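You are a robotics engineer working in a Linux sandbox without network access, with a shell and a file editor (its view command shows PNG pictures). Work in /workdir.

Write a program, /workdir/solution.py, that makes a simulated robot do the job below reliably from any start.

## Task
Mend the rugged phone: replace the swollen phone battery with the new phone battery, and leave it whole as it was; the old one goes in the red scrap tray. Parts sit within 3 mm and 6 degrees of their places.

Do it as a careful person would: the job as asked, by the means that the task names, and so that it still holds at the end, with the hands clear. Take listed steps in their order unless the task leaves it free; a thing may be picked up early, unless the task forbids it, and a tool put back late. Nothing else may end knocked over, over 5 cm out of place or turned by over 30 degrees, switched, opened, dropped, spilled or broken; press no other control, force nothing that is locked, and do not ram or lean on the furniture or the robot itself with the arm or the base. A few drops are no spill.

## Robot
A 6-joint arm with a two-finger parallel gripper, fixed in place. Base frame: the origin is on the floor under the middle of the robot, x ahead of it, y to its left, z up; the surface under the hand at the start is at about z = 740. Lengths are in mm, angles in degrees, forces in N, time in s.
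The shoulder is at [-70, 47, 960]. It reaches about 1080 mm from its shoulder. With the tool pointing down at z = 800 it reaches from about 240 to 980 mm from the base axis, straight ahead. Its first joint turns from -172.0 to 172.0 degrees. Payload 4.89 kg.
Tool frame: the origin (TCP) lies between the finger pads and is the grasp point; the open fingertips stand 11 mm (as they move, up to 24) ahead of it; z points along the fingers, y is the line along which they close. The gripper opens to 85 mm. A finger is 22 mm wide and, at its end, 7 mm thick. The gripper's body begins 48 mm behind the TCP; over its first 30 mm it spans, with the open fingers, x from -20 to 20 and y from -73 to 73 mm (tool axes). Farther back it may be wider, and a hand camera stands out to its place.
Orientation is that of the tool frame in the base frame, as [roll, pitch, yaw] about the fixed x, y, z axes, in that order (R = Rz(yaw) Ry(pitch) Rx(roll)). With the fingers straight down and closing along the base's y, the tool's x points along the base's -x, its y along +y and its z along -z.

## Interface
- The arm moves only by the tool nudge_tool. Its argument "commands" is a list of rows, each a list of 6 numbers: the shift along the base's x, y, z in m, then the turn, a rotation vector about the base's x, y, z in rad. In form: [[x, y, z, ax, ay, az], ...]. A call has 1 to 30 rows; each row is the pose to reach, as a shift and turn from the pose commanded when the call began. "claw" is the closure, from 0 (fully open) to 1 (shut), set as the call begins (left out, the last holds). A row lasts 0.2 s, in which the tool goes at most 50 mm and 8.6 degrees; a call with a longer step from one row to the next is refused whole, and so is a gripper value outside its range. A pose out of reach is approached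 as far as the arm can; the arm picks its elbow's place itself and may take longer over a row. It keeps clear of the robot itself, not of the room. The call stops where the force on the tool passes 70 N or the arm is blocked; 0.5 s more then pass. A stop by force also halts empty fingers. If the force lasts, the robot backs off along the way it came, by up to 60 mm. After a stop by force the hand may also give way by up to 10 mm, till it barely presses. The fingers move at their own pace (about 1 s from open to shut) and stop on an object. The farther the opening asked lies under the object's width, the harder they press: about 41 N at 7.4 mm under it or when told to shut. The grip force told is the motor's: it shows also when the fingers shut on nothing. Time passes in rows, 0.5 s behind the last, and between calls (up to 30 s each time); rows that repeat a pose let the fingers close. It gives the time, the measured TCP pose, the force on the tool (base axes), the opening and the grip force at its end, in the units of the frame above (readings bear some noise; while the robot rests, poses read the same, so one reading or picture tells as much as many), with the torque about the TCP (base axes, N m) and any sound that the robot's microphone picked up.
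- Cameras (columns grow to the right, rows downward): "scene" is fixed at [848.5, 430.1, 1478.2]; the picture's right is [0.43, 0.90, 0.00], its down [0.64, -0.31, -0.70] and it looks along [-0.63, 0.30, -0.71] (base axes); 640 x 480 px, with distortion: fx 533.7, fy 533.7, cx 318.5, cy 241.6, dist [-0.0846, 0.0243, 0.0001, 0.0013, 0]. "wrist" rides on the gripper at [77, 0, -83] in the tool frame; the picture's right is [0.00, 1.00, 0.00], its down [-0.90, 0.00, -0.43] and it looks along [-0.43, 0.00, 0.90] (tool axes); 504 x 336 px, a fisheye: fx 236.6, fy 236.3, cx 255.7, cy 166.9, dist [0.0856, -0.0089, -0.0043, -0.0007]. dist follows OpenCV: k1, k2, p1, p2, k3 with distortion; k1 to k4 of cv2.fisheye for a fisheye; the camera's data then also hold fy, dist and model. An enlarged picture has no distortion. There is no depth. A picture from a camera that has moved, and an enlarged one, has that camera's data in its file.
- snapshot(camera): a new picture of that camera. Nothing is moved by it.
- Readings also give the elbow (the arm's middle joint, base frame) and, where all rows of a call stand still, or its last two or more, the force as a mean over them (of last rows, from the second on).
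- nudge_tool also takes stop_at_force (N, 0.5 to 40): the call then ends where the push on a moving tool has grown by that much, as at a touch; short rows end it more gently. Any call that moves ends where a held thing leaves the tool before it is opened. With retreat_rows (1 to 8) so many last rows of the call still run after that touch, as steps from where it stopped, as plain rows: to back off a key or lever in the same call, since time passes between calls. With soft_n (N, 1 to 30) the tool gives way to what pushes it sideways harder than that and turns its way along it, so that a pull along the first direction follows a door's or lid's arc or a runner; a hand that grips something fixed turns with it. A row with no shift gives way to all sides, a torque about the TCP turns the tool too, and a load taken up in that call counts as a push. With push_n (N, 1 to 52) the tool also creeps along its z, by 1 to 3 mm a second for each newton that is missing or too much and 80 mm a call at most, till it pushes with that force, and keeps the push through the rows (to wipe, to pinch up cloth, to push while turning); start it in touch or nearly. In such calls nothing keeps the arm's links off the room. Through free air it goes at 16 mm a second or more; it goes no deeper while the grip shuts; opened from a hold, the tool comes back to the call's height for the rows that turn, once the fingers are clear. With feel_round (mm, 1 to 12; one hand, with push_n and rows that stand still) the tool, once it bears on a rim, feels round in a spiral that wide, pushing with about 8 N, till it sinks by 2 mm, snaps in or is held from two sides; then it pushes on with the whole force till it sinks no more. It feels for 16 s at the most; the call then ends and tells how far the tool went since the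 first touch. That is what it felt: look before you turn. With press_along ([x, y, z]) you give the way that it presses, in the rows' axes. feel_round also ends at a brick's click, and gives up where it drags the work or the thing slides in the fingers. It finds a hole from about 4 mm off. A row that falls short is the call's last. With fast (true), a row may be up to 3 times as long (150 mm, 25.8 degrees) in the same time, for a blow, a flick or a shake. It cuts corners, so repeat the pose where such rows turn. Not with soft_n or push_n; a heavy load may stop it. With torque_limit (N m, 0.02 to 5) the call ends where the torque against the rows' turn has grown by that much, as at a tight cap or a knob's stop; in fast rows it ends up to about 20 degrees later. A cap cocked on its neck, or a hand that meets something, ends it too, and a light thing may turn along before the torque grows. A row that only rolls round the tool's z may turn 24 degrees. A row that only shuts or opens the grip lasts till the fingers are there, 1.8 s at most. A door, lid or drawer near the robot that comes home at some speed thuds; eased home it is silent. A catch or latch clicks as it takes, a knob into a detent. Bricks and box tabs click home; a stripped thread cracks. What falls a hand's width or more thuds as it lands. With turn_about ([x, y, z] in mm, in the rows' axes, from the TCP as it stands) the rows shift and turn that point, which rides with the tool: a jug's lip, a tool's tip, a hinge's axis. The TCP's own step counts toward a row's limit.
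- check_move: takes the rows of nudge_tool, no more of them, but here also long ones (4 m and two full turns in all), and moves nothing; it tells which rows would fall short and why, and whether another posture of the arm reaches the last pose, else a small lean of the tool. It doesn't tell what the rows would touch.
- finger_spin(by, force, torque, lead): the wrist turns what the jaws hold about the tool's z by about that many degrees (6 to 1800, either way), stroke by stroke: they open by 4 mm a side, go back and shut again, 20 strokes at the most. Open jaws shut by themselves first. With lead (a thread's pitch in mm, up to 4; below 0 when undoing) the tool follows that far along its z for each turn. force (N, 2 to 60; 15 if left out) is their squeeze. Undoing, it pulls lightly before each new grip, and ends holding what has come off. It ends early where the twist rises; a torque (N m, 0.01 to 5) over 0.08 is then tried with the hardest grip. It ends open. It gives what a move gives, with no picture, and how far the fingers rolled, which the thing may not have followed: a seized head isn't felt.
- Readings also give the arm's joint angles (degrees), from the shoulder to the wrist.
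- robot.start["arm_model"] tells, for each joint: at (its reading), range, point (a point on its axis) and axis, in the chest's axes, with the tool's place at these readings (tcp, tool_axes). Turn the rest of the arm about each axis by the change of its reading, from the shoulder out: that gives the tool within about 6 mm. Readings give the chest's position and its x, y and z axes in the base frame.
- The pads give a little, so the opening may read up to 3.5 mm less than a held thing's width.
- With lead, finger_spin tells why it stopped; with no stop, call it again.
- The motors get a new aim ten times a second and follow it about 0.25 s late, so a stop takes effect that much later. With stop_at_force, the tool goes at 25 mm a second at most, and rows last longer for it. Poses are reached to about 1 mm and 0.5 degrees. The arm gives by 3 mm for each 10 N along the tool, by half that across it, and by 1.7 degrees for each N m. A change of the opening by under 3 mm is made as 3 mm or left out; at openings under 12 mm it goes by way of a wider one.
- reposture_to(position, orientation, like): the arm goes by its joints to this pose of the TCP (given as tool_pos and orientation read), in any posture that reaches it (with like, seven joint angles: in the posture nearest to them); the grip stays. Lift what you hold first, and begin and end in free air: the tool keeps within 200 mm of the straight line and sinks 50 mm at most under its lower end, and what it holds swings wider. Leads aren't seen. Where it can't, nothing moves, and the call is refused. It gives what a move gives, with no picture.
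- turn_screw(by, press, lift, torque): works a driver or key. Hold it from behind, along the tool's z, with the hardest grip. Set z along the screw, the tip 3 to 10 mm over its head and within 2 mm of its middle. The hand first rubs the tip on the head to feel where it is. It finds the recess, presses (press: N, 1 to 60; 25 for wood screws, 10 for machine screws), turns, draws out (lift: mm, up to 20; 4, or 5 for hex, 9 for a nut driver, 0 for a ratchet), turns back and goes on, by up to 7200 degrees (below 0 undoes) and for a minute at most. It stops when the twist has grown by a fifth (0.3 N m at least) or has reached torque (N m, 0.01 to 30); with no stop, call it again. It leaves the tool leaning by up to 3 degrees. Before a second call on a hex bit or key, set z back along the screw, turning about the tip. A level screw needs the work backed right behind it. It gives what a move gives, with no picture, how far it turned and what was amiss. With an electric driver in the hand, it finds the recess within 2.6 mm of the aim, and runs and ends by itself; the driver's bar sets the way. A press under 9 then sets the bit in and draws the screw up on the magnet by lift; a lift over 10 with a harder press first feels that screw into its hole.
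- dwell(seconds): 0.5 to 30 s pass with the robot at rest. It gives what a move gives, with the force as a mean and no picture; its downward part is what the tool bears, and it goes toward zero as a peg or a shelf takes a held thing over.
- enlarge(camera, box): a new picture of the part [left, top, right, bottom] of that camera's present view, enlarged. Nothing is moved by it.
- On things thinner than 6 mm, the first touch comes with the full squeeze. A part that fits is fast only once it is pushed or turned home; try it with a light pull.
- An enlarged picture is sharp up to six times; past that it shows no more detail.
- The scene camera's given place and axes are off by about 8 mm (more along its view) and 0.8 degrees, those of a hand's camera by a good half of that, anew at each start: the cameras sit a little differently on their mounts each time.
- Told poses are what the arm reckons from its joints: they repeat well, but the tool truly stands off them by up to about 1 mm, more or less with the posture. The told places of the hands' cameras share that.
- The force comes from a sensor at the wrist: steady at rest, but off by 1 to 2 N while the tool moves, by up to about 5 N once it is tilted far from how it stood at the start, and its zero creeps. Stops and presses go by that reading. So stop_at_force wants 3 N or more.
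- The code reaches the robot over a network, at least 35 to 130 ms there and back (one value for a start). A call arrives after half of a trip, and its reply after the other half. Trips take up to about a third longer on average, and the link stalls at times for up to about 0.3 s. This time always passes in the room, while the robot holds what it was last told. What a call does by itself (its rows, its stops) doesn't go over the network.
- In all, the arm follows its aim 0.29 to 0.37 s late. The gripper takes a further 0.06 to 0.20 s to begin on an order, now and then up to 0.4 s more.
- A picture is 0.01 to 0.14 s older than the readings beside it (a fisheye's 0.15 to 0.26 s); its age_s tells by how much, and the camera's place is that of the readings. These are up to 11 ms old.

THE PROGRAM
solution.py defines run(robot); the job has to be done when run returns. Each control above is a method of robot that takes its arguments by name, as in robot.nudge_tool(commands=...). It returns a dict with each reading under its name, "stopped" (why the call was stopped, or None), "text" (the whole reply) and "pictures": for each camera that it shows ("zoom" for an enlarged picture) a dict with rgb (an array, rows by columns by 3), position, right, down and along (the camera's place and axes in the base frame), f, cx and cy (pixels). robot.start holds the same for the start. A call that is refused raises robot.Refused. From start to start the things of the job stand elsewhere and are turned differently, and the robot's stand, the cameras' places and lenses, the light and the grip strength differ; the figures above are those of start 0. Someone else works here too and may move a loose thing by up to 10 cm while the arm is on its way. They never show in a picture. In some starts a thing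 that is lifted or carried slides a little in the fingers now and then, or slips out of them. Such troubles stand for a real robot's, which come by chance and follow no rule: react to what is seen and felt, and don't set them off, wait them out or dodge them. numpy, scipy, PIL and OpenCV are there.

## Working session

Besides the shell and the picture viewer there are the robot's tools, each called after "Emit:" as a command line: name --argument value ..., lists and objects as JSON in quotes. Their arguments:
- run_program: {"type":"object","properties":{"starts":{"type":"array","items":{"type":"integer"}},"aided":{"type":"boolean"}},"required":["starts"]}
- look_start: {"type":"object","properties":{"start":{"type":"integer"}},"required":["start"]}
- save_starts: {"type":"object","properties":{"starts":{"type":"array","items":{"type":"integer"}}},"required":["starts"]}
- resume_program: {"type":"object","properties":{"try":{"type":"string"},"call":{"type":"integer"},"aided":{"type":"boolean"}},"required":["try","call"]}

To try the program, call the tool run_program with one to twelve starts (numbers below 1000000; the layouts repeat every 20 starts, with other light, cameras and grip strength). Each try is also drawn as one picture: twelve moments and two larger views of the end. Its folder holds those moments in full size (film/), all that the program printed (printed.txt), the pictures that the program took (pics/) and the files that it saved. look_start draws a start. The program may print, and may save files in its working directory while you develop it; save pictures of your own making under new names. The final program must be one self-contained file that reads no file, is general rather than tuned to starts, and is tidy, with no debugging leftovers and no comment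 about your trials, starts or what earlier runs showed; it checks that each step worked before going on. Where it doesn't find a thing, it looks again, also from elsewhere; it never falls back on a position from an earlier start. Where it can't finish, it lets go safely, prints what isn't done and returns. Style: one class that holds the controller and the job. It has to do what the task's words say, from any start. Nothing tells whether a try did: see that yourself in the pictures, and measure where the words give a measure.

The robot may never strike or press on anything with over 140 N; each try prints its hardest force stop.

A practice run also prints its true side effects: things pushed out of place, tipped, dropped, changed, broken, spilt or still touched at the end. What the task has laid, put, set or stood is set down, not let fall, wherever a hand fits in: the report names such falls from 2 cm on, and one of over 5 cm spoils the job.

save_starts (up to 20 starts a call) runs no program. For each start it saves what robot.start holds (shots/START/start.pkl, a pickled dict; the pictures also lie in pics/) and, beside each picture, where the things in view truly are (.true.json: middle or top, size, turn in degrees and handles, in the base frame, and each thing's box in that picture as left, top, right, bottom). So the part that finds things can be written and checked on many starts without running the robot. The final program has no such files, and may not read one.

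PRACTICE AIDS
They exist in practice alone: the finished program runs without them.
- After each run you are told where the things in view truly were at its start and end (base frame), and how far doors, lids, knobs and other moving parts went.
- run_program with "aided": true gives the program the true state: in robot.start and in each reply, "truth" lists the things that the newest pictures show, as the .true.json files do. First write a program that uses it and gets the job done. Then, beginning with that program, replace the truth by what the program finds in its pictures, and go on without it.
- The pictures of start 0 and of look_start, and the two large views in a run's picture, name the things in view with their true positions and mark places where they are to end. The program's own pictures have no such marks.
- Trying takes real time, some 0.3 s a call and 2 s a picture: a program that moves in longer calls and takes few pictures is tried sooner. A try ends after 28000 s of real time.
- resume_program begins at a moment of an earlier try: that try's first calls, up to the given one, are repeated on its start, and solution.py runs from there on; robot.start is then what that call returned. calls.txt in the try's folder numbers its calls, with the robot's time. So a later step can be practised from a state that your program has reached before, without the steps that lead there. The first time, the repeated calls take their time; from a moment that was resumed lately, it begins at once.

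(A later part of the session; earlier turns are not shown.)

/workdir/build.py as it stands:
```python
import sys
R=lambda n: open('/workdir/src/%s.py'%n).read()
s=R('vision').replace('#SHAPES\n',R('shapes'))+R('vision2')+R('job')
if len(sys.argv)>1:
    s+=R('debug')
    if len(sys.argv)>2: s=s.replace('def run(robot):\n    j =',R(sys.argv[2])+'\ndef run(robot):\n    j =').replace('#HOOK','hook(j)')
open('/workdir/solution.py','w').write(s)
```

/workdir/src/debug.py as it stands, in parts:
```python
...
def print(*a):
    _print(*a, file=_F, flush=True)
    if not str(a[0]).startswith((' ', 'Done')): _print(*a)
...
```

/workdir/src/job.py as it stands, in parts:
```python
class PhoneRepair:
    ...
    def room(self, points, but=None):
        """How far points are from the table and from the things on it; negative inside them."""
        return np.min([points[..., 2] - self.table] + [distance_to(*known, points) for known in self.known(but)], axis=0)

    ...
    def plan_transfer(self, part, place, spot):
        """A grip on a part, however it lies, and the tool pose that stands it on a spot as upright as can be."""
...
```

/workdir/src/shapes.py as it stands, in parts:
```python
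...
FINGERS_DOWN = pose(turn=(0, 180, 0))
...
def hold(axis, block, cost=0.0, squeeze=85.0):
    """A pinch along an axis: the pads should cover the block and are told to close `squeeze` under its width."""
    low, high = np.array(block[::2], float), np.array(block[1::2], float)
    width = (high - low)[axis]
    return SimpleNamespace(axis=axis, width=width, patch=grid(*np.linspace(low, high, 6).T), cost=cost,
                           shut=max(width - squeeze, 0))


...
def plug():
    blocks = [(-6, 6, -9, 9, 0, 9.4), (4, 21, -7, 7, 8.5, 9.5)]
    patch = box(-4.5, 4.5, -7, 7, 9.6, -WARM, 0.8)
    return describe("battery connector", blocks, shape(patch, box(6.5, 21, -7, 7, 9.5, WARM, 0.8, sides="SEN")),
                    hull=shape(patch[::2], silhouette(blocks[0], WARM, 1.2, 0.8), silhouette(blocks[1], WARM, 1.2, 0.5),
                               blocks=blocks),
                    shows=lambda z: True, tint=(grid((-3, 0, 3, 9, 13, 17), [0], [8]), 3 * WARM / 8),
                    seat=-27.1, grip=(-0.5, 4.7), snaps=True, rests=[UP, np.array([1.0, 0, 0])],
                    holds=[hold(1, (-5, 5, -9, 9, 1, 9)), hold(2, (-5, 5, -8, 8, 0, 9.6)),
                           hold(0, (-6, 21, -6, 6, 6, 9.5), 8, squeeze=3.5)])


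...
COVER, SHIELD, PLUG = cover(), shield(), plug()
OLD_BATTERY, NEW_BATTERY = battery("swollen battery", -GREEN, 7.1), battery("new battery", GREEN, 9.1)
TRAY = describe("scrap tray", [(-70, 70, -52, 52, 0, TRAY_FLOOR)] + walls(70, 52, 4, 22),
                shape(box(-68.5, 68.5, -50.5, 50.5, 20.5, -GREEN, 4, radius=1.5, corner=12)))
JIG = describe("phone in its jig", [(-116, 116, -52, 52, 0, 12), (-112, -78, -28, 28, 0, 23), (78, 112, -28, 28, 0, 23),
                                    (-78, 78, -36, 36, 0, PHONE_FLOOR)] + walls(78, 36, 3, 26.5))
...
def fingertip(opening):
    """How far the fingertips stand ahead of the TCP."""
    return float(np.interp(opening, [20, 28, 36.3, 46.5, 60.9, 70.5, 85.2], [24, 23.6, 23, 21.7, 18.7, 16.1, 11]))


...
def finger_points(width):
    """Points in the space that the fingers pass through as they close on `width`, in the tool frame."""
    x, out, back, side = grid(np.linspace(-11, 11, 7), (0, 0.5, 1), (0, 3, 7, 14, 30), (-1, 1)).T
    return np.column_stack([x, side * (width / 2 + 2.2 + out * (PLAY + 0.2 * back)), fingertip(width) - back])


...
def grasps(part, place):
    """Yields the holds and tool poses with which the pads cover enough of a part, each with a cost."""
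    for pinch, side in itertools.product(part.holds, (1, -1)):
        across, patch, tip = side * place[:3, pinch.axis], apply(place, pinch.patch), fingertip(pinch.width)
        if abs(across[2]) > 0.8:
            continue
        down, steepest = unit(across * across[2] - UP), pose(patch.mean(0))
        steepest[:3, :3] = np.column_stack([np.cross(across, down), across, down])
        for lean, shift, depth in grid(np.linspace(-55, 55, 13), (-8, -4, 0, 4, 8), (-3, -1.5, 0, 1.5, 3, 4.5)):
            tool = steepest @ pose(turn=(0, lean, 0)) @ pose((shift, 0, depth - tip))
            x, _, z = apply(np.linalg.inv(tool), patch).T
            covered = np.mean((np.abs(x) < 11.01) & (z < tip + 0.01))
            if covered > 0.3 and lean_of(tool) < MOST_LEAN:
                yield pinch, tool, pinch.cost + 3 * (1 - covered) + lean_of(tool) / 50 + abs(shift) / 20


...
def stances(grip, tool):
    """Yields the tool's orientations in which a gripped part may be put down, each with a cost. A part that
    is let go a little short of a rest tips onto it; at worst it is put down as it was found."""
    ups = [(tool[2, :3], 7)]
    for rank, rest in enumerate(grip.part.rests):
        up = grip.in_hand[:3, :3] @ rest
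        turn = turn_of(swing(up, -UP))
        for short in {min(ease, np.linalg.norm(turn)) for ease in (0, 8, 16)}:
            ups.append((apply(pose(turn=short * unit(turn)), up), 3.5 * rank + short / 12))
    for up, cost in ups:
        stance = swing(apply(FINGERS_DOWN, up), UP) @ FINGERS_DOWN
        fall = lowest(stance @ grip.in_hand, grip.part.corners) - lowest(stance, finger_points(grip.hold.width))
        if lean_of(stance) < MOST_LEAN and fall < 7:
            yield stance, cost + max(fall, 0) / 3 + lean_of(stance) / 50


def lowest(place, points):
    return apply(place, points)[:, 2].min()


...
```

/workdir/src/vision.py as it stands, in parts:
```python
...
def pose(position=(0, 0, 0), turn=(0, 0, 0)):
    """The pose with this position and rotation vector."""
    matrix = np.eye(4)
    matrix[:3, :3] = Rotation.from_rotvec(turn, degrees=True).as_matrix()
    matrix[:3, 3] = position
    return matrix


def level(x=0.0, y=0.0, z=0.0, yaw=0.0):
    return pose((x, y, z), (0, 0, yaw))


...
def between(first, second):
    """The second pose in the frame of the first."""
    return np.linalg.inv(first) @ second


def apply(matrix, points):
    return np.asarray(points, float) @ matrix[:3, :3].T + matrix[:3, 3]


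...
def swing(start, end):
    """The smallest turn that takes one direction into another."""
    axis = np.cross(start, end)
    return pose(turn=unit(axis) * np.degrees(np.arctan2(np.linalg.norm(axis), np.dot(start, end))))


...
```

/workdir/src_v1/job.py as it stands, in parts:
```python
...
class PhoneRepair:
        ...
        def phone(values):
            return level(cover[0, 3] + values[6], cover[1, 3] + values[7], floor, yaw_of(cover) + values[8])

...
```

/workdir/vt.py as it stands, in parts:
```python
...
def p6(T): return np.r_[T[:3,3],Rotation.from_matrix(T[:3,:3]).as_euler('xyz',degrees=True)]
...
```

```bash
            self.move(self.tool_for(level(z=12) @ seat), step=4)
        raise Setback(f"the {part.name} didn't go in")

    # ----- The job. Each step looks first: it returns True if its work is done, and else does it. -----

    def take_out(self, part):
        place = self.observe(part)
        if self.lies_flat(part, place) and place[2, 3] < self.table + 1:
            return True
        return self.transfer(part, place, self.spots)

    def scrap(self, part):
        tray = self.observe(TRAY)
        place = self.observe(part)
        if self.lies_flat(part, place, 3) and gap_to(TRAY, tray, apply(place, part.corners)).max() < 0:
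            return True
        return self.transfer(part, place, [tray @ level(z=TRAY_FLOOR)])

    def put_in(self, part):
        place = self.observe(part)
        if part.name in self.fitted and self.is_seated(part, place):
            return True
        grip = self.fitting_grip(part, place)
        if grip is None:
            return self.transfer(part, place, self.spots)
        deep = self.pick(grip, place)
        self.check_grip(HELD, 3)
        self.lift()
        if not deep:
            raise Setback(f"the {part.name} sits too low in the fingers")
        return self.insert()

    def let_go(self):
        """Stands whatever is held on the table."""
        if self.grip:
            self.set_down(self.aim, self.spots)
            self.spots = []

    def persist(self, step, *parts):
        """Repeats a step till it finds its work done."""
        self.setbacks, self.spots = 0, []
        for _ in range(12):
            try:
                self.let_go()
                for part in parts:
                    self.spots = self.spots or self.free_spots(part)
                if step(*parts):
                    return
            except (Setback, self.robot.Refused) as setback:
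                print(f"Trying again: {setback}.")
                self.setbacks += 1
                self.spots = self.spots if self.grip else []
        raise Setback("a step kept failing")

    def run(self):
        steps = [("find the phone", self.calibrate),
                 ("take off the back cover", self.take_out, COVER),
                 ("take off the connector shield", self.take_out, SHIELD),
                 ("unplug the battery connector", self.take_out, PLUG),
                 ("put the swollen battery in the scrap tray", self.scrap, OLD_BATTERY),
                 ("put in the new battery", self.put_in, NEW_BATTERY),
                 ("plug in the battery connector", self.put_in, PLUG),
                 ("fit the connector shield", self.put_in, SHIELD),
                 ("fit the back cover", self.put_in, COVER),
                 ("see that the swollen battery is still in the tray", self.scrap, OLD_BATTERY)]
        try:
            while steps:
                self.persist(*steps[0][1:])
                print(f"Done: {steps.pop(0)[0]}.")
        except Setback as trouble:
            print(f"Stopped: {trouble}. Not done: {'; '.join(step[0] for step in steps)}.")
        try:
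            self.let_go()
            self.rise(self.table + 140)
        except (Setback, self.robot.Refused) as trouble:
            print(f"The hand isn't clear: {trouble}.")


def run(robot):
    PhoneRepair(robot).run()
E
cat > src/debug.py <<'E'


# ===== development logging =====
import pickle, time, traceback
_LOG = []
_F = open('log.txt', 'w'); _print = print
def print(*a):
    _print(*a, file=_F, flush=True)
    if not str(a[0]).startswith((' ', 'Done')): _print(*a)
def _p6(T): return np.round(np.r_[T[:3,3],Rotation.from_matrix(T[:3,:3]).as_euler('xyz',degrees=True)],2).tolist()
_S = {'quiet': 0}
def _rel(T): return _p6(between(_S['job'].phone, T) if _S['job'].phone is not None else T)
def _name(model):
    for t in THINGS:
        if t.marks is model: return t.name, 'marks'
        if getattr(t, 'hull', None) is model: return t.name, 'hull'
_fit = fit
def _keep(views, model, guess, spread, reach, r):
    j = _S['job']; n, kind = _name(model)
    print('      fit', n, kind, 'pic', [v.n for v in views], spread[2], 'score %.2f' % r.score, _rel(r.place))
    _LOG.append(dict(ns=[v.n for v in views], name=n, kind=kind, guess=guess, spread=spread, reach=reach, place=r.place, score=r.score, phone=j.phone, table=j.table, cameras=[v.camera.copy() for v in views], mount=j.mount))
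def fit(views, model, guess, spread, reach=3.0):
    r = _fit(views, model, guess, spread, reach)
    if not _S['quiet']: _keep(views, model, guess, spread, reach, r)
    return r
_ff = fallen_fits
def fallen_fits(views, thing, *a):
    _S['quiet'] = 1; t = time.process_time(); F = _ff(views, thing, *a); _S['quiet'] = 0
    print('      fallen %.0fs' % (time.process_time() - t), [v.n for v in views])
    for r in F[:1]: _keep(views, thing.hull, r.place, ANYHOW, 1, r)
    return F
_lk = likeness
def likeness(*a):
    r = _lk(*a)
    if not _S['quiet'] and r != 1: print('      likeness %.2f' % r)
    return r
_VIEWS = {}
_look = PhoneRepair.look
def look(self, *a, **k):
    v = _look(self, *a, **k); v.n = len(_VIEWS); _S['calls'] += 1
    _VIEWS[v.n] = {**vars(v), 'rgb': cv2.imencode('.png', v.rgb.astype(np.uint8))[1]}
    return v
PhoneRepair.look = look
_nudge = PhoneRepair.nudge
def nudge(self, poses, **o):
    try: return _nudge(self, poses, **o)
    finally:
        r = self.reading; _S['calls'] += 1
        print('    #%d t%.0f' % (_S['calls'], r['t']), _rel(self.tool() @ FINGERS_DOWN), 'err', np.round(self.tool()[:3,3]-self.aim[:3,3],1).tolist(), 'F', r['wrist_force'], 'op', r['opening'], r['grip_force'], 'j6', r['joint angles'][-1], (r['stopped'] or '')[:90], ' '.join(l[:150] for l in r['text'].splitlines() if l.startswith(('heard', 'out of'))))
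PhoneRepair.nudge = nudge
def _trace(name):
    f = getattr(PhoneRepair, name)
    def g(self, *a, **k):
        print('  >', name, *[x.name for x in a if hasattr(x, 'name')]); t = time.process_time()
        r = f(self, *a, **k)
        if name == 'calibrate': print('  CALIB mount', _p6(self.mount), 'phone', _p6(self.phone))
        if name == 'height_over': print('  HEIGHT %.2f' % r, _p6(between(a[0], self.tool() @ self.grip.in_hand)))
        if name == 'check_grip': print('  GRIP', self.grip.part.name, _p6(FINGERS_DOWN @ self.grip.in_hand))
        if name in ('measure', 'survey'): print('  ' + name.upper(), a[0].name, None if r is None else _rel(r))
        if name == 'free_spots': print('  SPOTS', [_rel(s)[:2] for s in r])
        if name == 'can_reach': _S['calls'] += 1; print('  REACH', r)
        if name == 'plan_transfer':
            T = a[1] @ np.linalg.inv(r[0].in_hand)
            print('  PLAN %.0fs' % (time.process_time() - t), a[0].name, 'axis', r[0].hold.axis, 'grasp', _rel(T @ FINGERS_DOWN), 'room %.1f' % self.room(apply(T, finger_points(r[0].hold.width))).min(), 'goal', _rel(r[1] @ FINGERS_DOWN), 'part', _rel(r[1] @ r[0].in_hand))
        return r
    setattr(PhoneRepair, name, g)
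for _n in ('measure','survey','calibrate','recognise','observe','pick','set_down','insert','check_grip','height_over','free_spots','release','plan_transfer','can_reach'): _trace(_n)
def run(robot):
    j = _S['job'] = PhoneRepair(robot); _S['calls'] = 0
    #HOOK
    try: j.run()
    except Exception: print('CRASH', traceback.format_exc())
    pickle.dump((_VIEWS, _LOG), open('log.pkl', 'wb'))
E
cat > show.py <<'E'
from vt import *
V,L=loadlog(sys.argv[1]); ims=[]
for n in map(int,sys.argv[2:]):
    es=[e for e in L if n in e['ns']]; r=None
    if es:
        e=max(es,key=lambda e:e['score'])
        for k,c in zip(e['ns'],e['cameras']): V[k].camera=c
        r=fit([V[k] for k in e['ns']],getattr(NAMED[e['name']],e['kind']),e['guess'],e['spread'],e['reach']); print(n,e['name'],r.score,p6(between(e['phone'],r.place)) if e['phone'] is not None else p6(r.place))
    im=draw(V[n],r,500); cv2.putText(im,str(n),(5,20),0,.7,(0,255,255),2); ims.append(im)
sheet(ims,min(3,len(ims)))
E
cat > rep.py <<'E'
import sys,glob,re
for d in sorted(glob.glob('/workdir/runs/%03d_start*'%int(sys.argv[1])),key=lambda d:int(d.split('start')[-1])):
    L=open(d+'/log.txt').read().splitlines(); print('==',d.split('/')[-1], 'done',sum(l.startswith('Done') for l in L),'searches',sum('> recognise' in l for l in L),'surveys',sum('> survey' in l for l in L),'reach-',sum('REACH False' in l for l in L),[l.split()[1] for l in L if l.startswith('    #')][-1:])
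    last=None
    for i,l in enumerate(L):
        if l.startswith(('Trying','Stopped','CRASH','The hand','DROP')) or 'thud' in l or ('MEASURE' in l and 'None' in l) or 'SURVEY' in l or ('PLAN' in l and 'REACH' in L[i-1]): print('   ',l.strip()[:230])
        if 'GRIP' in l:
            v=eval(l[l.index('['):]); n=l.split('GRIP')[1].split('[')[0]
            if last and last[0]==n and max(abs(a-b) for a,b in zip(v,last[1]))>1.0: print('    SLID',n,last[1],v)
            last=(n,v)
        if '> pick' in l: last=None
    H=[l.split()[1:] for l in L if 'HEIGHT' in l]
    print('    H',' | '.join('%s (%.1f,%.1f)'%(h[0],float(h[1][1:-1]),float(h[2][:-1])) for h in H))
E
python3 build.py d && python3 -c "
import ast;ast.parse(open('solution.py').read())"; python3 -m pyflakes solution.py 2>&1 | head
```

```text
python3.13: No module named pyflakes
```

```bash
cd /workdir; cat > t15.py <<'E'
import os; os.environ['JOB']='1'
from vt import *
def P(v): T=pose(v[:3]); T[:3,:3]=Rotation.from_euler('xyz',v[3:],degrees=True).as_matrix(); return T
j=object.__new__(PhoneRepair); j.table=740; j.phone=level(300,650,762,0); j.bench=j.phone@level(z=-22); j.seats={}; j.setbacks=0; j.random=np.random.default_rng(0)
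j.reading={'tool_pos':[300,650,900],'orientation':[180,0,180],'joint angles':[50]}; j.can_reach=lambda t:True
cases=[(SHIELD,v) for v in ([-70,-38.25,-6.9,30.82,-6.45,14.13],[-21.94,-72.73,-9.83,179.53,-0.31,75.24],[-57.75,-47.05,-8.09,28.85,20.86,-15.11],[-185.34,-98.18,-9.08,179.75,0.37,-125.95],[-87.77,-79.35,-3.06,167.23,-0.69,177.55],[-40.59,-66.58,-2.33,46.72,-50.82,-62.07],[-159.37,-89.11,-12.2,0,-74,-14.9],[-25,-115,-10,180,0,0])]
cases+=[(PLUG,v) for v in ([194.63,-102.28,-12.5,179.73,-1.34,-104.11],[41.6,-67.18,-22,0,0,-27.32],[32.16,-78.82,-13,90.28,-0.46,123.61],[48.11,-63.08,-16.06,179.39,-87.96,7.23],[19.65,-34.46,2.15,-13.42,-0.69,4.32],[32.03,-74.65,-12.48,-178.69,-1.6,-149.34],[-3.16,-69.36,-12.8,90.61,-0.07,-161.45],[-25,-115,-16,0,-90,0],[-25,-115,-16,0,-90,90],[-25,-115,-12.4,180,0,0],[20,5,9.6,180,0,30],[20,5,9,90,0,30])]
cases+=[(NEW_BATTERY,v) for v in ([26.2,68.94,-8.12,2.56,20.79,97.76],[31.14,71.37,-15.41,-17.05,0.02,1.93],[33.61,36.34,2.93,-3.85,1.24,15.35],[-6.65,90.21,-22,0,0,-13.03],[141.28,10.52,0.97,3.75,4.31,22.29],[178.15,7.02,-7.09,-2.17,18.08,-0.35],[-12.66,14.27,2.78,3.38,0.04,-11.24])]
cases+=[(COVER,v) for v in ([-130.48,31.,-8.3,-23.31,0.19,25.46],[-171.09,48.02,-9.87,-20.27,0.23,6.67],[-49,20,8,3,4,2])]
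for part,v in cases:
    T=j.phone@P(v); j.places={JIG.name:j.bench,TRAY.name:j.bench@level(225,15),COVER.name:j.bench@level(0,-235),part.name:T}
    t=time.time()
    try:
        g,goal=j.plan_transfer(part,T,j.bench@level(*part.parking))
        tool=T@np.linalg.inv(g.in_hand); x,_,z=apply(g.in_hand,g.hold.patch).T
        print('%-9s'%part.name[:9],np.round(v).astype(int),'%.1fs'%(time.time()-t),'ax',g.hold.axis,'cov %.2f'%np.mean((abs(x)<11.01)&(z<fingertip(g.hold.width)+.01)),'room %.1f'%j.room(apply(tool,finger_points(g.hold.width))).min(),'grasp',p6(between(j.phone,tool@FINGERS_DOWN))[3:].round(),'goal',p6(between(j.phone,goal@FINGERS_DOWN))[3:].round(),'up',(goal@g.in_hand)[2,:3],'fall %.1f'%(lowest(goal@g.in_hand,part.corners)-740))
    except Setback as e: print(part.name,v,e)
E
export OMP_NUM_THREADS=1 OPENBLAS_NUM_THREADS=1; python3 t15.py
```

```text
connector [-70 -38  -7  31  -6  14] 1.2s ax 1 cov 0.39 room 1.9 grasp [31. -0. 18.] goal [-0.  7. -0.] up [ 0. -0.  1.] fall 0.0
connector [-22 -73 -10 180   0  75] 0.8s ax 1 cov 0.78 room 1.8 grasp [-0. -0. 75.] goal [-0. -0.  0.] up [ 0.01  0.01 -1.  ] fall 0.0
connector [-58 -47  -8  29  21 -15] 1.0s ax 0 cov 1.00 room 2.2 grasp [ 23. -26.  64.] goal [ 0.  1. 90.] up [-0.  0.  1.] fall 0.0
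connector [-185  -98   -9  180    0 -126] 0.9s ax 1 cov 0.78 room 2.1 grasp [ 0.  0. 54.] goal [ 0.  0. -0.] up [-0.01  0.   -1.  ] fall 0.0
connector [-88 -79  -3 167  -1 178] 1.1s ax 0 cov 1.00 room 2.2 grasp [ 1. -0. 88.] goal [ 1. -0. 90.] up [ 0.01  0.22 -0.98] fall 0.0
connector [-41 -67  -2  47 -51 -62] 0.7s ax 1 cov 0.39 room 2.1 grasp [ 28.  -8. -27.] goal [ 0. 52.  0.] up [0. 0. 1.] fall 0.7
connector [-159  -89  -12    0  -74  -15] 0.8s ax 1 cov 0.72 room 1.8 grasp [ -0. -18. -15.] goal [ 0. 56.  0.] up [-0.  0.  1.] fall 0.5
connector [ -25 -115  -10  180    0    0] 0.9s ax 1 cov 0.83 room 2.0 grasp [-0.  0.  0.] goal [ 0. -0.  0.] up [ 0.  0. -1.] fall 0.0
battery c [ 195 -102  -12  180   -1 -104] 0.8s ax 1 cov 0.83 room 1.4 grasp [ 0.  0. 76.] goal [ 0. -0. -0.] up [ 0.02  0.   -1.  ] fall 0.0
battery c [ 42 -67 -22   0   0 -27] 0.6s ax 0 cov 1.00 room 0.4 grasp [ 0.  0. 63.] goal [ 0. -0. 90.] up [0. 0. 1.] fall 0.0
battery c [ 32 -79 -13  90   0 124] 1.1s ax 2 cov 0.61 room 2.2 grasp [  0.  46. 124.] goal [  0. -28. -90.] up [0.96 0.28 0.  ] fall 0.1
battery c [ 48 -63 -16 179 -88   7] 0.7s ax 2 cov 0.69 room 1.6 grasp [ 2. -0. 97.] goal [-0. -0. 90.] up [ 1. -0.  0.] fall 0.0
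battery c [ 20 -34   2 -13  -1   4] 1.1s ax 1 cov 0.50 room 2.2 grasp [-13.   0.   4.] goal [-0.  1. -0.] up [ 0. -0.  1.] fall 0.0
battery c [  32  -75  -12 -179   -2 -149] 0.7s ax 1 cov 0.83 room 0.6 grasp [-1.  0. 31.] goal [-1.  0.  0.] up [ 0.03 -0.02 -1.  ] fall 0.0
battery c [  -3  -69  -13   91    0 -161] 1.4s ax 2 cov 0.33 room -0.0 grasp [-1.  0. 19.] goal [-1.  0.  0.] up [ 0.    1.   -0.01] fall 0.0
battery c [ -25 -115  -16    0  -90    0] 1.9s ax 2 cov 0.83 room 2.2 grasp [ 0.  0. 90.] goal [ 0. -0. 90.] up [1. 0. 0.] fall 0.0
battery c [ -25 -115  -16    0  -90   90] 1.9s ax 1 cov 0.83 room 2.2 grasp [ 0.  0. 90.] goal [ 0. -0. -0.] up [1. 0. 0.] fall 0.0
battery c [ -25 -115  -12  180    0    0] 1.4s ax 1 cov 0.83 room 1.6 grasp [-0.  0.  0.] goal [ 0. -0.  0.] up [ 0.  0. -1.] fall -0.0
battery c [ 20   5  10 180   0  30] 1.1s ax 1 cov 0.83 room 1.6 grasp [-0. -0. 30.] goal [ 0. -0.  0.] up [ 0. -0. -1.] fall -0.0
battery c [20  5  9 90  0 30] 2.1s ax 2 cov 0.50 room 2.2 grasp [-0. 55. 30.] goal [ -0. -27.  90.] up [ 0.99  0.14 -0.  ] fall 0.0
new batte [26 69 -8  3 21 98] 0.9s ax 1 cov 1.00 room 2.2 grasp [ 3. 18. 98.] goal [-0. -0.  0.] up [-0.04 -0.    1.  ] fall 0.0
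new batte [ 31  71 -15 -17   0   2] 0.9s ax 0 cov 1.00 room 2.2 grasp [ 0. 18. 92.] goal [ 0. -0. 90.] up [0.   0.02 1.  ] fall 0.0
new batte [34 36  3 -4  1 15] 1.5s ax 1 cov 1.00 room 2.2 grasp [-4.  0. 15.] goal [-0. -0.  0.] up [-0.02  0.    1.  ] fall 0.0
new batte [ -7  90 -22   0   0 -13] 0.0s ax 1 cov 1.00 room 1.0 grasp [ -0.  -0. -13.] goal [ 0. -0.  0.] up [ 0. -0.  1.] fall 0.0
new batte [141  11   1   4   4  22] 1.3s ax 0 cov 1.00 room 2.2 grasp [  4.  -0. 112.] goal [ 0. -0. 90.] up [0.   0.07 1.  ] fall 0.0
new batte [178   7  -7  -2  18   0] 1.3s ax 1 cov 1.00 room 2.2 grasp [-2. 18. -0.] goal [ 0. -0. -0.] up [0. 0. 1.] fall 0.0
new batte [-13  14   3   3   0 -11] 1.3s ax 1 cov 1.00 room 1.3 grasp [  3.   0. -11.] goal [-0. -0.  0.] up [ 0. -0.  1.] fall 0.0
back cove [-130   31   -8  -23    0   25] 0.9s ax 1 cov 1.00 room 1.5 grasp [-23.   0.  26.] goal [ 0. -0. -0.] up [-0.  0.  1.] fall 0.0
back cove [-171   48  -10  -20    0    7] 0.9s ax 1 cov 1.00 room 1.5 grasp [-20.   0.   7.] goal [-0. -0.  0.] up [-0. -0.  1.] fall 0.0
back cove [-49  20   8   3   4   2] 1.0s ax 1 cov 0.83 room 2.2 grasp [3. 0. 2.] goal [ 0. -4. -0.] up [-0.  0.  1.] fall 0.0
```

```bash
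cd /workdir; sed -i 's/ups = \[(tool\[2, :3\], 7)\]/ups = [(tool[2, :3], 14)]/; s/3.5 \* rank + short \/ 12/7 * rank + short \/ 12/; s/+ lean_of(stance) \/ 50$/+ (lean_of(stance) \/ 50) ** 2/; s/+ lean_of(tool) \/ 50 + abs/+ (lean_of(tool) \/ 50) ** 2 + abs/; s/6, 9.5), 8, squeeze/6, 9.5), 18, squeeze/' src/shapes.py; export OMP_NUM_THREADS=1 OPENBLAS_NUM_THREADS=1; python3 t15.py | head -20
```

```text
connector [-70 -38  -7  31  -6  14] 1.4s ax 1 cov 0.39 room 1.9 grasp [31. -0. 18.] goal [-0.  7. -0.] up [ 0. -0.  1.] fall 0.0
connector [-22 -73 -10 180   0  75] 1.1s ax 1 cov 0.78 room 1.8 grasp [-0. -0. 75.] goal [-0. -0.  0.] up [ 0.01  0.01 -1.  ] fall 0.0
connector [-58 -47  -8  29  21 -15] 1.2s ax 0 cov 1.00 room 2.2 grasp [ 23. -26.  64.] goal [ 0.  1. 90.] up [-0.  0.  1.] fall 0.0
connector [-185  -98   -9  180    0 -126] 1.1s ax 1 cov 0.39 room 2.2 grasp [  0. -37.  54.] goal [ 0. 52.  0.] up [ 1.    0.   -0.03] fall 0.3
connector [-88 -79  -3 167  -1 178] 1.5s ax 1 cov 0.42 room 0.4 grasp [ 16. -36. -12.] goal [-0. 51. -0.] up [ 1.   -0.   -0.03] fall 0.1
connector [-41 -67  -2  47 -51 -62] 0.9s ax 1 cov 0.39 room 2.1 grasp [ 28.  -8. -27.] goal [ 0. 52.  0.] up [0. 0. 1.] fall 0.7
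connector [-159  -89  -12    0  -74  -15] 1.1s ax 1 cov 0.53 room 2.1 grasp [  0. -37. -15.] goal [ 0. 37.  0.] up [-0.  0.  1.] fall 0.0
connector [ -25 -115  -10  180    0    0] 1.2s ax 1 cov 0.83 room 2.0 grasp [-0.  0.  0.] goal [ 0. -0.  0.] up [ 0.  0. -1.] fall 0.0
battery c [ 195 -102  -12  180   -1 -104] 1.1s ax 1 cov 0.33 room 2.2 grasp [  0. -18.  76.] goal [-0. 54. -0.] up [ 0.96  0.   -0.28] fall 1.1
battery c [ 42 -67 -22   0   0 -27] 1.0s ax 0 cov 1.00 room 0.7 grasp [ 0. -9. 63.] goal [-0. -9. 90.] up [0. 0. 1.] fall 0.0
battery c [ 32 -79 -13  90   0 124] 1.8s ax 2 cov 0.61 room 2.2 grasp [  0.  46. 124.] goal [  0. -28. -90.] up [0.96 0.28 0.  ] fall 0.1
battery c [ 48 -63 -16 179 -88   7] 1.0s ax 2 cov 0.69 room 1.6 grasp [ 2. -0. 97.] goal [-0. -0. 90.] up [ 1. -0.  0.] fall 0.0
battery c [ 20 -34   2 -13  -1   4] 1.4s ax 1 cov 0.50 room 2.2 grasp [-13.   0.   4.] goal [-0.  1. -0.] up [ 0. -0.  1.] fall 0.0
battery c [  32  -75  -12 -179   -2 -149] 0.8s ax 1 cov 0.33 room 0.8 grasp [ -1. -18.  31.] goal [-0. 54. -0.] up [ 0.96 -0.   -0.28] fall -0.0
battery c [  -3  -69  -13   91    0 -161] 1.1s ax 2 cov 0.33 room -0.9 grasp [ -1. -37.  19.] goal [ 0. 53. 90.] up [ 1. -0.  0.] fall 1.0
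battery c [ -25 -115  -16    0  -90    0] 1.5s ax 1 cov 0.36 room 2.2 grasp [  0. -28.   0.] goal [ 0. 46.  0.] up [0.28 0.   0.96] fall 0.5
battery c [ -25 -115  -16    0  -90   90] 1.9s ax 1 cov 0.36 room 2.2 grasp [  0. -28.  90.] goal [ 0. 46.  0.] up [0.28 0.   0.96] fall 0.5
battery c [ -25 -115  -12  180    0    0] 1.2s ax 1 cov 0.83 room 1.6 grasp [-0.  0.  0.] goal [ 0. -0.  0.] up [ 0.  0. -1.] fall -0.0
battery c [ 20   5  10 180   0  30] 0.9s ax 1 cov 0.83 room 1.6 grasp [-0. -0. 30.] goal [ 0. -0.  0.] up [ 0. -0. -1.] fall -0.0
battery c [20  5  9 90  0 30] 1.7s ax 2 cov 0.50 room 2.2 grasp [-0. 55. 30.] goal [ -0. -27.  90.] up [ 0.99  0.14 -0.  ] fall 0.0
```

```bash
cd /workdir; sed -i 's/    axis = np.cross(start, end)$/    axis = np.cross(start, end) + (1e-7, 0, 0)/' src/vision.py; export OMP_NUM_THREADS=1 OPENBLAS_NUM_THREADS=1; python3 t15.py | sed -n '8p;18,19p'; python3 build.py d
```

```text
connector [ -25 -115  -10  180    0    0] 1.4s ax 1 cov 0.39 room 2.0 grasp [  0. -37. 180.] goal [ 0. 51.  0.] up [ 1.    0.   -0.03] fall 0.2
battery c [ -25 -115  -12  180    0    0] 1.3s ax 1 cov 0.36 room 2.1 grasp [-0. 55. -0.] goal [  0. -19.  -0.] up [ 0.96 -0.   -0.28] fall 0.0
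battery c [ 20   5  10 180   0  30] 0.9s ax 1 cov 0.36 room 2.1 grasp [-0. 55. 30.] goal [  0. -19.  -0.] up [ 0.96 -0.   -0.28] fall 0.0
```

Emit:
run_program --starts '[15,22]' --aided true

```text
start 15: the program ran to its end; ended at 448 s after 318 calls; force stops 0; side effects: none; picture: runs/018_start15/film.png
truly, at the start (base frame, mm): new phone battery middle [73.0, 646.0, 744.0], turned 74.0 degrees; phone back cover middle [310.0, 645.0, 776.0], turned 0.0 degrees; red scrap tray top [535.0, 660.0, 744.0], turned 0.0 degrees
truly, at the end (base frame, mm): phone back cover middle [310.0, 645.0, 776.0], turned 0.0 degrees; swollen phone battery middle [534.0, 661.0, 748.0], turned 0.0 degrees; red scrap tray top [535.0, 660.0, 744.0], turned 0.0 degrees; scrap tray middle [535.0, 660.0, 751.0], turned 0.0 degrees; speed controller middle [735.0, 620.0, 744.0], turned 0.0 degrees; flight controller middle [735.0, 710.0, 744.0], turned 0.0 degrees; drone camera middle [735.0, 782.0, 752.0], turned 0.0 degrees; motor arm middle [856.0, 670.0, 757.0], turned 178.0 degrees; motor arm middle [856.0, 611.0, 757.0], turned -178.0 degrees; motor arm middle [856.0, 734.0, 757.0], turned -179.0 degrees; motor arm middle [856.0, 795.0, 757.0], turned 179.0 degrees; leaflet middle [209.0, 935.0, 873.0], turned 7.0 degrees
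Trying again: the fingers found no room beside the new battery.
Trying again: the new battery slipped out of the fingers.

start 22: the program ran to its end; ended at 468 s after 309 calls; force stops 0; side effects: none; picture: runs/018_start22/film.png
truly, at the start (base frame, mm): new phone battery middle [265.0, 631.0, 744.0], turned 173.0 degrees; phone back cover middle [260.0, 545.0, 776.0], turned 0.0 degrees; red scrap tray top [485.0, 560.0, 744.0], turned 0.0 degrees
truly, at the end (base frame, mm): phone back cover middle [260.0, 545.0, 776.0], turned 0.0 degrees; swollen phone battery middle [485.0, 560.0, 748.0], turned 0.0 degrees; red scrap tray top [485.0, 560.0, 744.0], turned 0.0 degrees; scrap tray middle [485.0, 560.0, 751.0], turned 0.0 degrees; speed controller middle [685.0, 520.0, 744.0], turned 0.0 degrees; flight controller middle [685.0, 610.0, 744.0], turned 0.0 degrees; drone camera middle [685.0, 683.0, 752.0], turned 0.0 degrees; leaflet middle [301.0, 802.0, 873.0], turned -2.0 degrees; motor arm middle [806.0, 570.0, 757.0], turned 178.0 degrees; motor arm middle [806.0, 512.0, 757.0], turned -178.0 degrees; motor arm middle [806.0, 635.0, 757.0], turned -179.0 degrees; motor arm middle [806.0, 695.0, 757.0], turned 179.0 degrees
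Trying again: the swollen battery slipped out of the fingers.
```

```bash
cd /workdir; python3 rep.py 18; grep -n -B14 -A6 "no room" runs/018_start15/log.txt | cut -c1-220
```

```text
== 018_start15 done 10 searches 7 surveys 1 reach- 0 ['t448']
    MEASURE scrap tray None
    MEASURE new battery None
    Trying again: the fingers found no room beside the new battery.
    MEASURE new battery None
    Trying again: the new battery slipped out of the fingers.
    SURVEY new battery [10.5, 2.46, 0.0, 0.0, 0.0, 3.69]
    PLAN 1s new battery axis 0 grasp [10.5, 2.46, 17.08, 0.0, 0.0, 93.69] room 1.5 goal [58.0, -116.0, -4.92, 0.0, 0.0, 90.0] part [58.0, -116.0, -22.0, -0.0, 0.0, -0.0]
    H -0.31 (-0.5,0.3) | 1.33 (0.4,0.4) | 0.93 (0.1,0.3) | 1.19 (0.2,0.1)
== 018_start22 done 10 searches 6 surveys 1 reach- 0 ['t468']
    MEASURE scrap tray None
    Trying again: the swollen battery slipped out of the fingers.
    MEASURE swollen battery None
    SURVEY swollen battery [98.98, 9.86, 3.18, -0.89, 1.12, 4.53]
    PLAN 2s swollen battery axis 0 grasp [99.28, 9.93, 18.75, 1.12, 0.0, 94.53] room 2.2 goal [224.8, 14.8, -2.25, 0.0, -0.89, 89.97] part [224.8, 14.99, -17.83, -0.0, 0.0, -0.03]
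    MEASURE new battery None
    PLAN 1s new battery axis 0 grasp [5.15, 86.65, -4.92, 0.0, 0.0, 83.36] room 1.5 goal [60.0, -114.0, -4.92, 0.0, -0.0, 90.0] part [60.0, -114.0, -22.0, 0.0, -0.0, 180.0]
    H 0.24 (0.6,0.1) | 1.27 (0.2,0.1) | 0.72 (0.3,-0.1) | 0.89 (0.3,0.2)
279-      likeness 6.51
280-  > measure new battery
281-    #130 t182 [-234.54, 10.27, 57.8, 0.1, 0.0, 74.45] err [0.1, -0.3, -0.2] F [0.9, 0.5, 0.7] op 85.1 0.0 j6 2.5  
282-    #131 t183 [-234.74, 10.57, 52.6, 0.1, -0.0, 74.25] err [-0.1, -0.0, -0.4] F [0.4, -0.2, 0.4] op 85.1 0.0 j6 2.6  
283-      fit new battery marks pic [35] 0.15 score 1.00 [-237.29, 0.97, -22.02, 0.0, 0.01, 74.4]
284-      likeness 5.24
285-      fit new battery marks pic [35] 10 score 1.00 [-237.26, 1.13, -22.57, -0.23, -0.05, 74.42]
286-  MEASURE new battery [-237.29, 0.97, -22.0, 0.0, 0.0, 74.4]
287-  > pick
288-    #133 t184 [-234.74, 10.07, 57.8, 0.1, -0.0, 74.25] err [-0.1, -0.5, -0.2] F [0.4, 0.0, -0.5] op 85.1 0.2 j6 2.6  
289-    #134 t185 [-237.23, 0.87, 58.1, 0.1, -0.0, 74.25] err [0.1, -0.1, 0.1] F [0.4, -0.1, -0.1] op 55.2 0.1 j6 2.7  
290-    #135 t187 [-237.43, 0.77, 15.0, 0.1, -0.0, 74.25] err [-0.1, -0.2, 0.2] F [0.5, -0.3, 0.2] op 55.2 0.0 j6 2.7  
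291-    #136 t188 [-237.43, 0.77, 15.1, 0.1, -0.0, 74.25] err [-0.1, -0.2, 0.3] F [0.5, -0.6, 0.2] op 55.2 0.0 j6 2.7  
292-    #137 t190 [-237.03, 0.87, 6.3, 0.1, -0.0, 74.25] err [0.0, 0.0, 0.0] F [0.4, -0.2, 0.8] op 55.2 0.1 j6 2.6 stopped in row 5: the force on the tool changed by as much as was asked; the commanded pos 
293:Trying again: the fingers found no room beside the new battery.
294-  > free_spots new battery
295-    #138 t190 [-237.23, 0.77, 58.1, 0.1, -0.0, 74.25] err [-0.2, -0.1, 0.1] F [0.5, -0.5, -0.1] op 55.2 0.1 j6 2.7  
296-    #139 t194 [20.02, -180.31, 237.6, -0.1, 0.0, 0.05] err [0.0, -0.3, -0.4] F [0.5, 0.0, -0.1] op 85.1 0.0 j6 45.4  
297-  SPOTS [[58.0, -116.0], [114.0, -138.0], [144.0, -190.0]]
298-  > observe new battery
299-  > measure new battery
```

View /workdir/runs/018_start15/film.png

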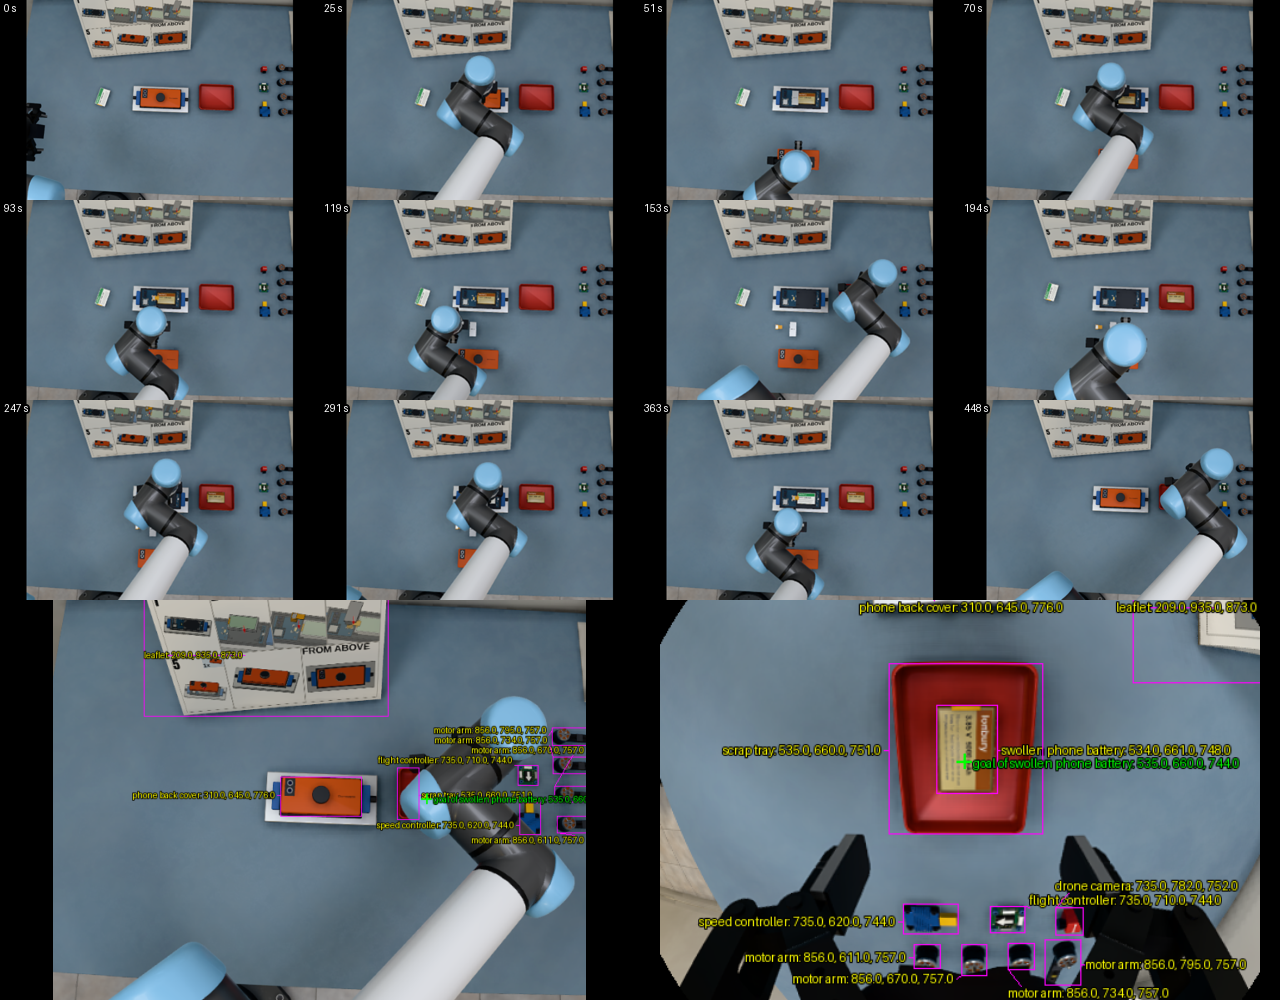

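```bash
cd /workdir; grep -n -B10 -A3 "MEASURE.*None" runs/018_start15/log.txt | cut -c1-200 | head -70; grep -n -B22 "SURVEY" runs/018_start15/log.txt | cut -c1-200
```

```text
185-      fit scrap tray marks pic [20] 10 score 1.00 [237.05, 24.78, -21.92, 0.01, -0.01, 0.45]
186-      fit scrap tray marks pic [20] 10 score 0.21 [63.53, 5.38, -22.1, 0.0, 0.0, 0.11]
187-      fit scrap tray marks pic [20] 10 score 0.30 [-3.24, 4.38, -20.79, 0.0, 0.0, 1.27]
188-      fit scrap tray marks pic [20] 10 score 0.49 [270.01, 25.24, -22.23, 0.0, 0.01, 0.86]
189-      fit scrap tray marks pic [20] 10 score 0.49 [203.98, 24.58, -22.3, -0.0, 0.02, -179.76]
190-      fit scrap tray marks pic [21] 10 score 1.00 [237.28, 23.79, -22.01, 0.05, -0.04, 0.52]
191-  > measure scrap tray
192-    #90 t131 [246.45, 24.08, 82.1, -0.1, -0.0, 0.55] err [-0.8, 0.2, -0.2] F [0.3, -0.7, -0.2] op 84.8 0.0 j6 43.7  
193-      fit scrap tray marks pic [22] 0.15 score 0.00 [237.37, 23.89, -22.0, -0.0, 0.0, 0.47]
194-      fit scrap tray marks pic [22] 10 score 0.00 [237.57, 24.7, -22.25, -0.17, 0.19, 0.45]
195:  MEASURE scrap tray None
196-    #92 t133 [256.65, 24.29, 208.1, -0.1, 0.0, 0.05] err [-0.6, 0.5, 0.1] F [0.5, 0.1, -0.2] op 84.8 0.0 j6 43.7  
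197-  > recognise scrap tray
198-      fit scrap tray marks pic [23] 10 score 1.00 [224.92, 14.97, -21.54, 0.01, 0.02, -0.02]
--
259-      fit new battery marks pic [30] 10 score 0.33 [-67.66, 24.03, -21.81, 0.01, 0.0, 91.32]
260-      fit new battery marks pic [30] 10 score 0.31 [87.23, -10.44, -21.94, 0.0, -0.0, -84.69]
261-      fit new battery marks pic [31] 10 score 0.89 [-228.1, 4.54, -21.98, -0.12, -0.07, 74.76]
262-      likeness 4.69
263-  > measure new battery
264-    #123 t173 [-225.65, 13.98, 57.8, 0.0, -0.1, 74.35] err [-0.2, -0.2, -0.2] F [0.6, -0.9, -0.2] op 85.1 0.0 j6 1.9  
265-    #124 t174 [-224.75, 14.18, 52.9, -0.1, -0.1, 74.35] err [0.7, -0.0, -0.1] F [0.0, -0.1, 0.4] op 85.1 0.1 j6 1.8  
266-      fit new battery marks pic [32] 0.15 score 0.41 [-229.4, -1.18, -22.01, -0.0, 0.0, 74.35]
267-      likeness 0.10
268-      fit new battery marks pic [32] 10 score 0.41 [-229.29, -1.35, -21.74, -0.62, 0.41, 74.25]
269:  MEASURE new battery None
270-    #126 t175 [-225.04, 13.88, 58.1, -0.1, -0.1, 74.35] err [0.4, -0.3, 0.1] F [0.6, -0.3, -0.8] op 85.1 0.1 j6 1.8  
271-    #127 t178 [-208.04, 4.1, 207.9, 0.2, -0.1, -0.05] err [0.1, -0.4, -0.1] F [-0.1, 0.2, -0.2] op 85.1 0.2 j6 74.5  
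272-  > recognise new battery
--
295-    #138 t190 [-237.23, 0.77, 58.1, 0.1, -0.0, 74.25] err [-0.2, -0.1, 0.1] F [0.5, -0.5, -0.1] op 55.2 0.1 j6 2.7  
296-    #139 t194 [20.02, -180.31, 237.6, -0.1, 0.0, 0.05] err [0.0, -0.3, -0.4] F [0.5, 0.0, -0.1] op 85.1 0.0 j6 45.4  
297-  SPOTS [[58.0, -116.0], [114.0, -138.0], [144.0, -190.0]]
298-  > observe new battery
299-  > measure new battery
300-    #141 t196 [-235.24, 10.47, 57.7, -0.1, 0.2, 74.45] err [-0.6, -0.1, -0.3] F [0.4, -0.1, -0.1] op 85.1 0.1 j6 2.6  
301-    #142 t198 [-235.24, 10.57, 52.8, 0.0, 0.0, 74.35] err [-0.6, -0.0, -0.2] F [0.6, -0.4, 0.2] op 85.1 0.1 j6 2.6  
302-      fit new battery marks pic [37] 0.15 score 0.00 [-237.27, 1.02, -22.0, -0.0, -0.0, 74.4]
303-      likeness 1.42
304-      fit new battery marks pic [37] 10 score 0.00 [-237.26, 1.06, -21.97, 0.01, -0.02, 74.38]
305:  MEASURE new battery None
306-    #144 t199 [-235.24, 10.27, 58.1, -0.1, -0.0, 74.35] err [-0.6, -0.3, 0.1] F [0.3, 0.1, -0.5] op 85.1 0.0 j6 2.6  
307-    #145 t202 [-217.13, 0.79, 207.7, -0.0, -0.2, 0.05] err [0.2, -0.2, -0.3] F [0.6, -0.3, 0.3] op 85.1 0.0 j6 75.2  
308-  > recognise new battery
334-  > insert
335-    #159 t218 [-286.15, 20.13, 42.6, -0.2, 0.0, 77.55] err [0.2, -0.1, -0.1] F [0.1, -0.4, -1.4] op 45.9 34.0 j6 4.0  
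336-    #160 t226 [9.07, 0.88, 42.4, -0.3, -0.2, 3.95] err [0.0, 0.0, -0.1] F [-0.3, 0.0, 0.3] op 54.0 0.1 j6 53.3  
337-    #161 t226 [9.07, 0.88, 42.4, -0.3, -0.2, 3.95] err [0.0, 0.0, -0.1] F [-0.3, 0.0, 0.3] op 54.0 0.1 j6 53.3  
338-Trying again: the new battery slipped out of the fingers.
339-  > free_spots new battery
340-    #162 t226 [9.17, 0.98, 58.7, -0.2, -0.2, 3.95] err [0.1, 0.1, 0.6] F [0.6, -0.2, -0.5] op 54.0 0.1 j6 53.3  
341-    #163 t229 [19.52, -179.71, 238.0, -0.1, 0.0, 0.05] err [-0.5, 0.3, 0.0] F [0.5, 0.0, -0.2] op 84.8 0.1 j6 45.5  
342-  SPOTS [[58.0, -116.0], [114.0, -138.0], [144.0, -190.0]]
343-  > observe new battery
344-  > survey new battery
345-    #165 t231 [60.57, 1.32, 112.9, -0.1, 0.0, 0.05] err [-0.4, 0.4, -0.1] F [0.6, -0.4, 0.1] op 84.8 0.0 j6 53.6  
346-    #167 t233 [60.86, -109.18, 112.9, -0.1, 0.0, 0.05] err [-0.1, -0.1, -0.1] F [0.3, 0.2, -0.1] op 84.8 0.0 j6 47.5  
347-    #169 t235 [-39.13, 0.84, 113.0, -0.1, 0.0, 0.05] err [-0.1, -0.1, 0.0] F [0.5, -0.5, -0.1] op 84.8 0.1 j6 60.6  
348-      fallen 11s [43, 44, 45]
349-      fit new battery hull pic [43, 44, 45] 10 score 0.97 [8.9, 1.89, 1.86, 0.16, 3.6, 3.94]
350-  > measure new battery
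351-    #171 t247 [18.86, 2.99, 64.2, 0.3, -0.0, 4.05] err [-0.0, 0.4, -0.4] F [0.3, -0.4, 0.0] op 84.8 0.0 j6 52.4  
352-      fit new battery marks pic [46] 0.15 score 0.93 [10.5, 2.46, 0.02, -0.0, -0.01, 3.69]
353-      likeness 6.29
354-      fit new battery marks pic [46] 10 score 0.96 [9.47, 2.12, 2.62, -0.19, 1.63, 3.76]
355-  MEASURE new battery [10.5, 2.46, 0.0, 0.0, 0.0, 3.69]
356:  SURVEY new battery [10.5, 2.46, 0.0, 0.0, 0.0, 3.69]
```

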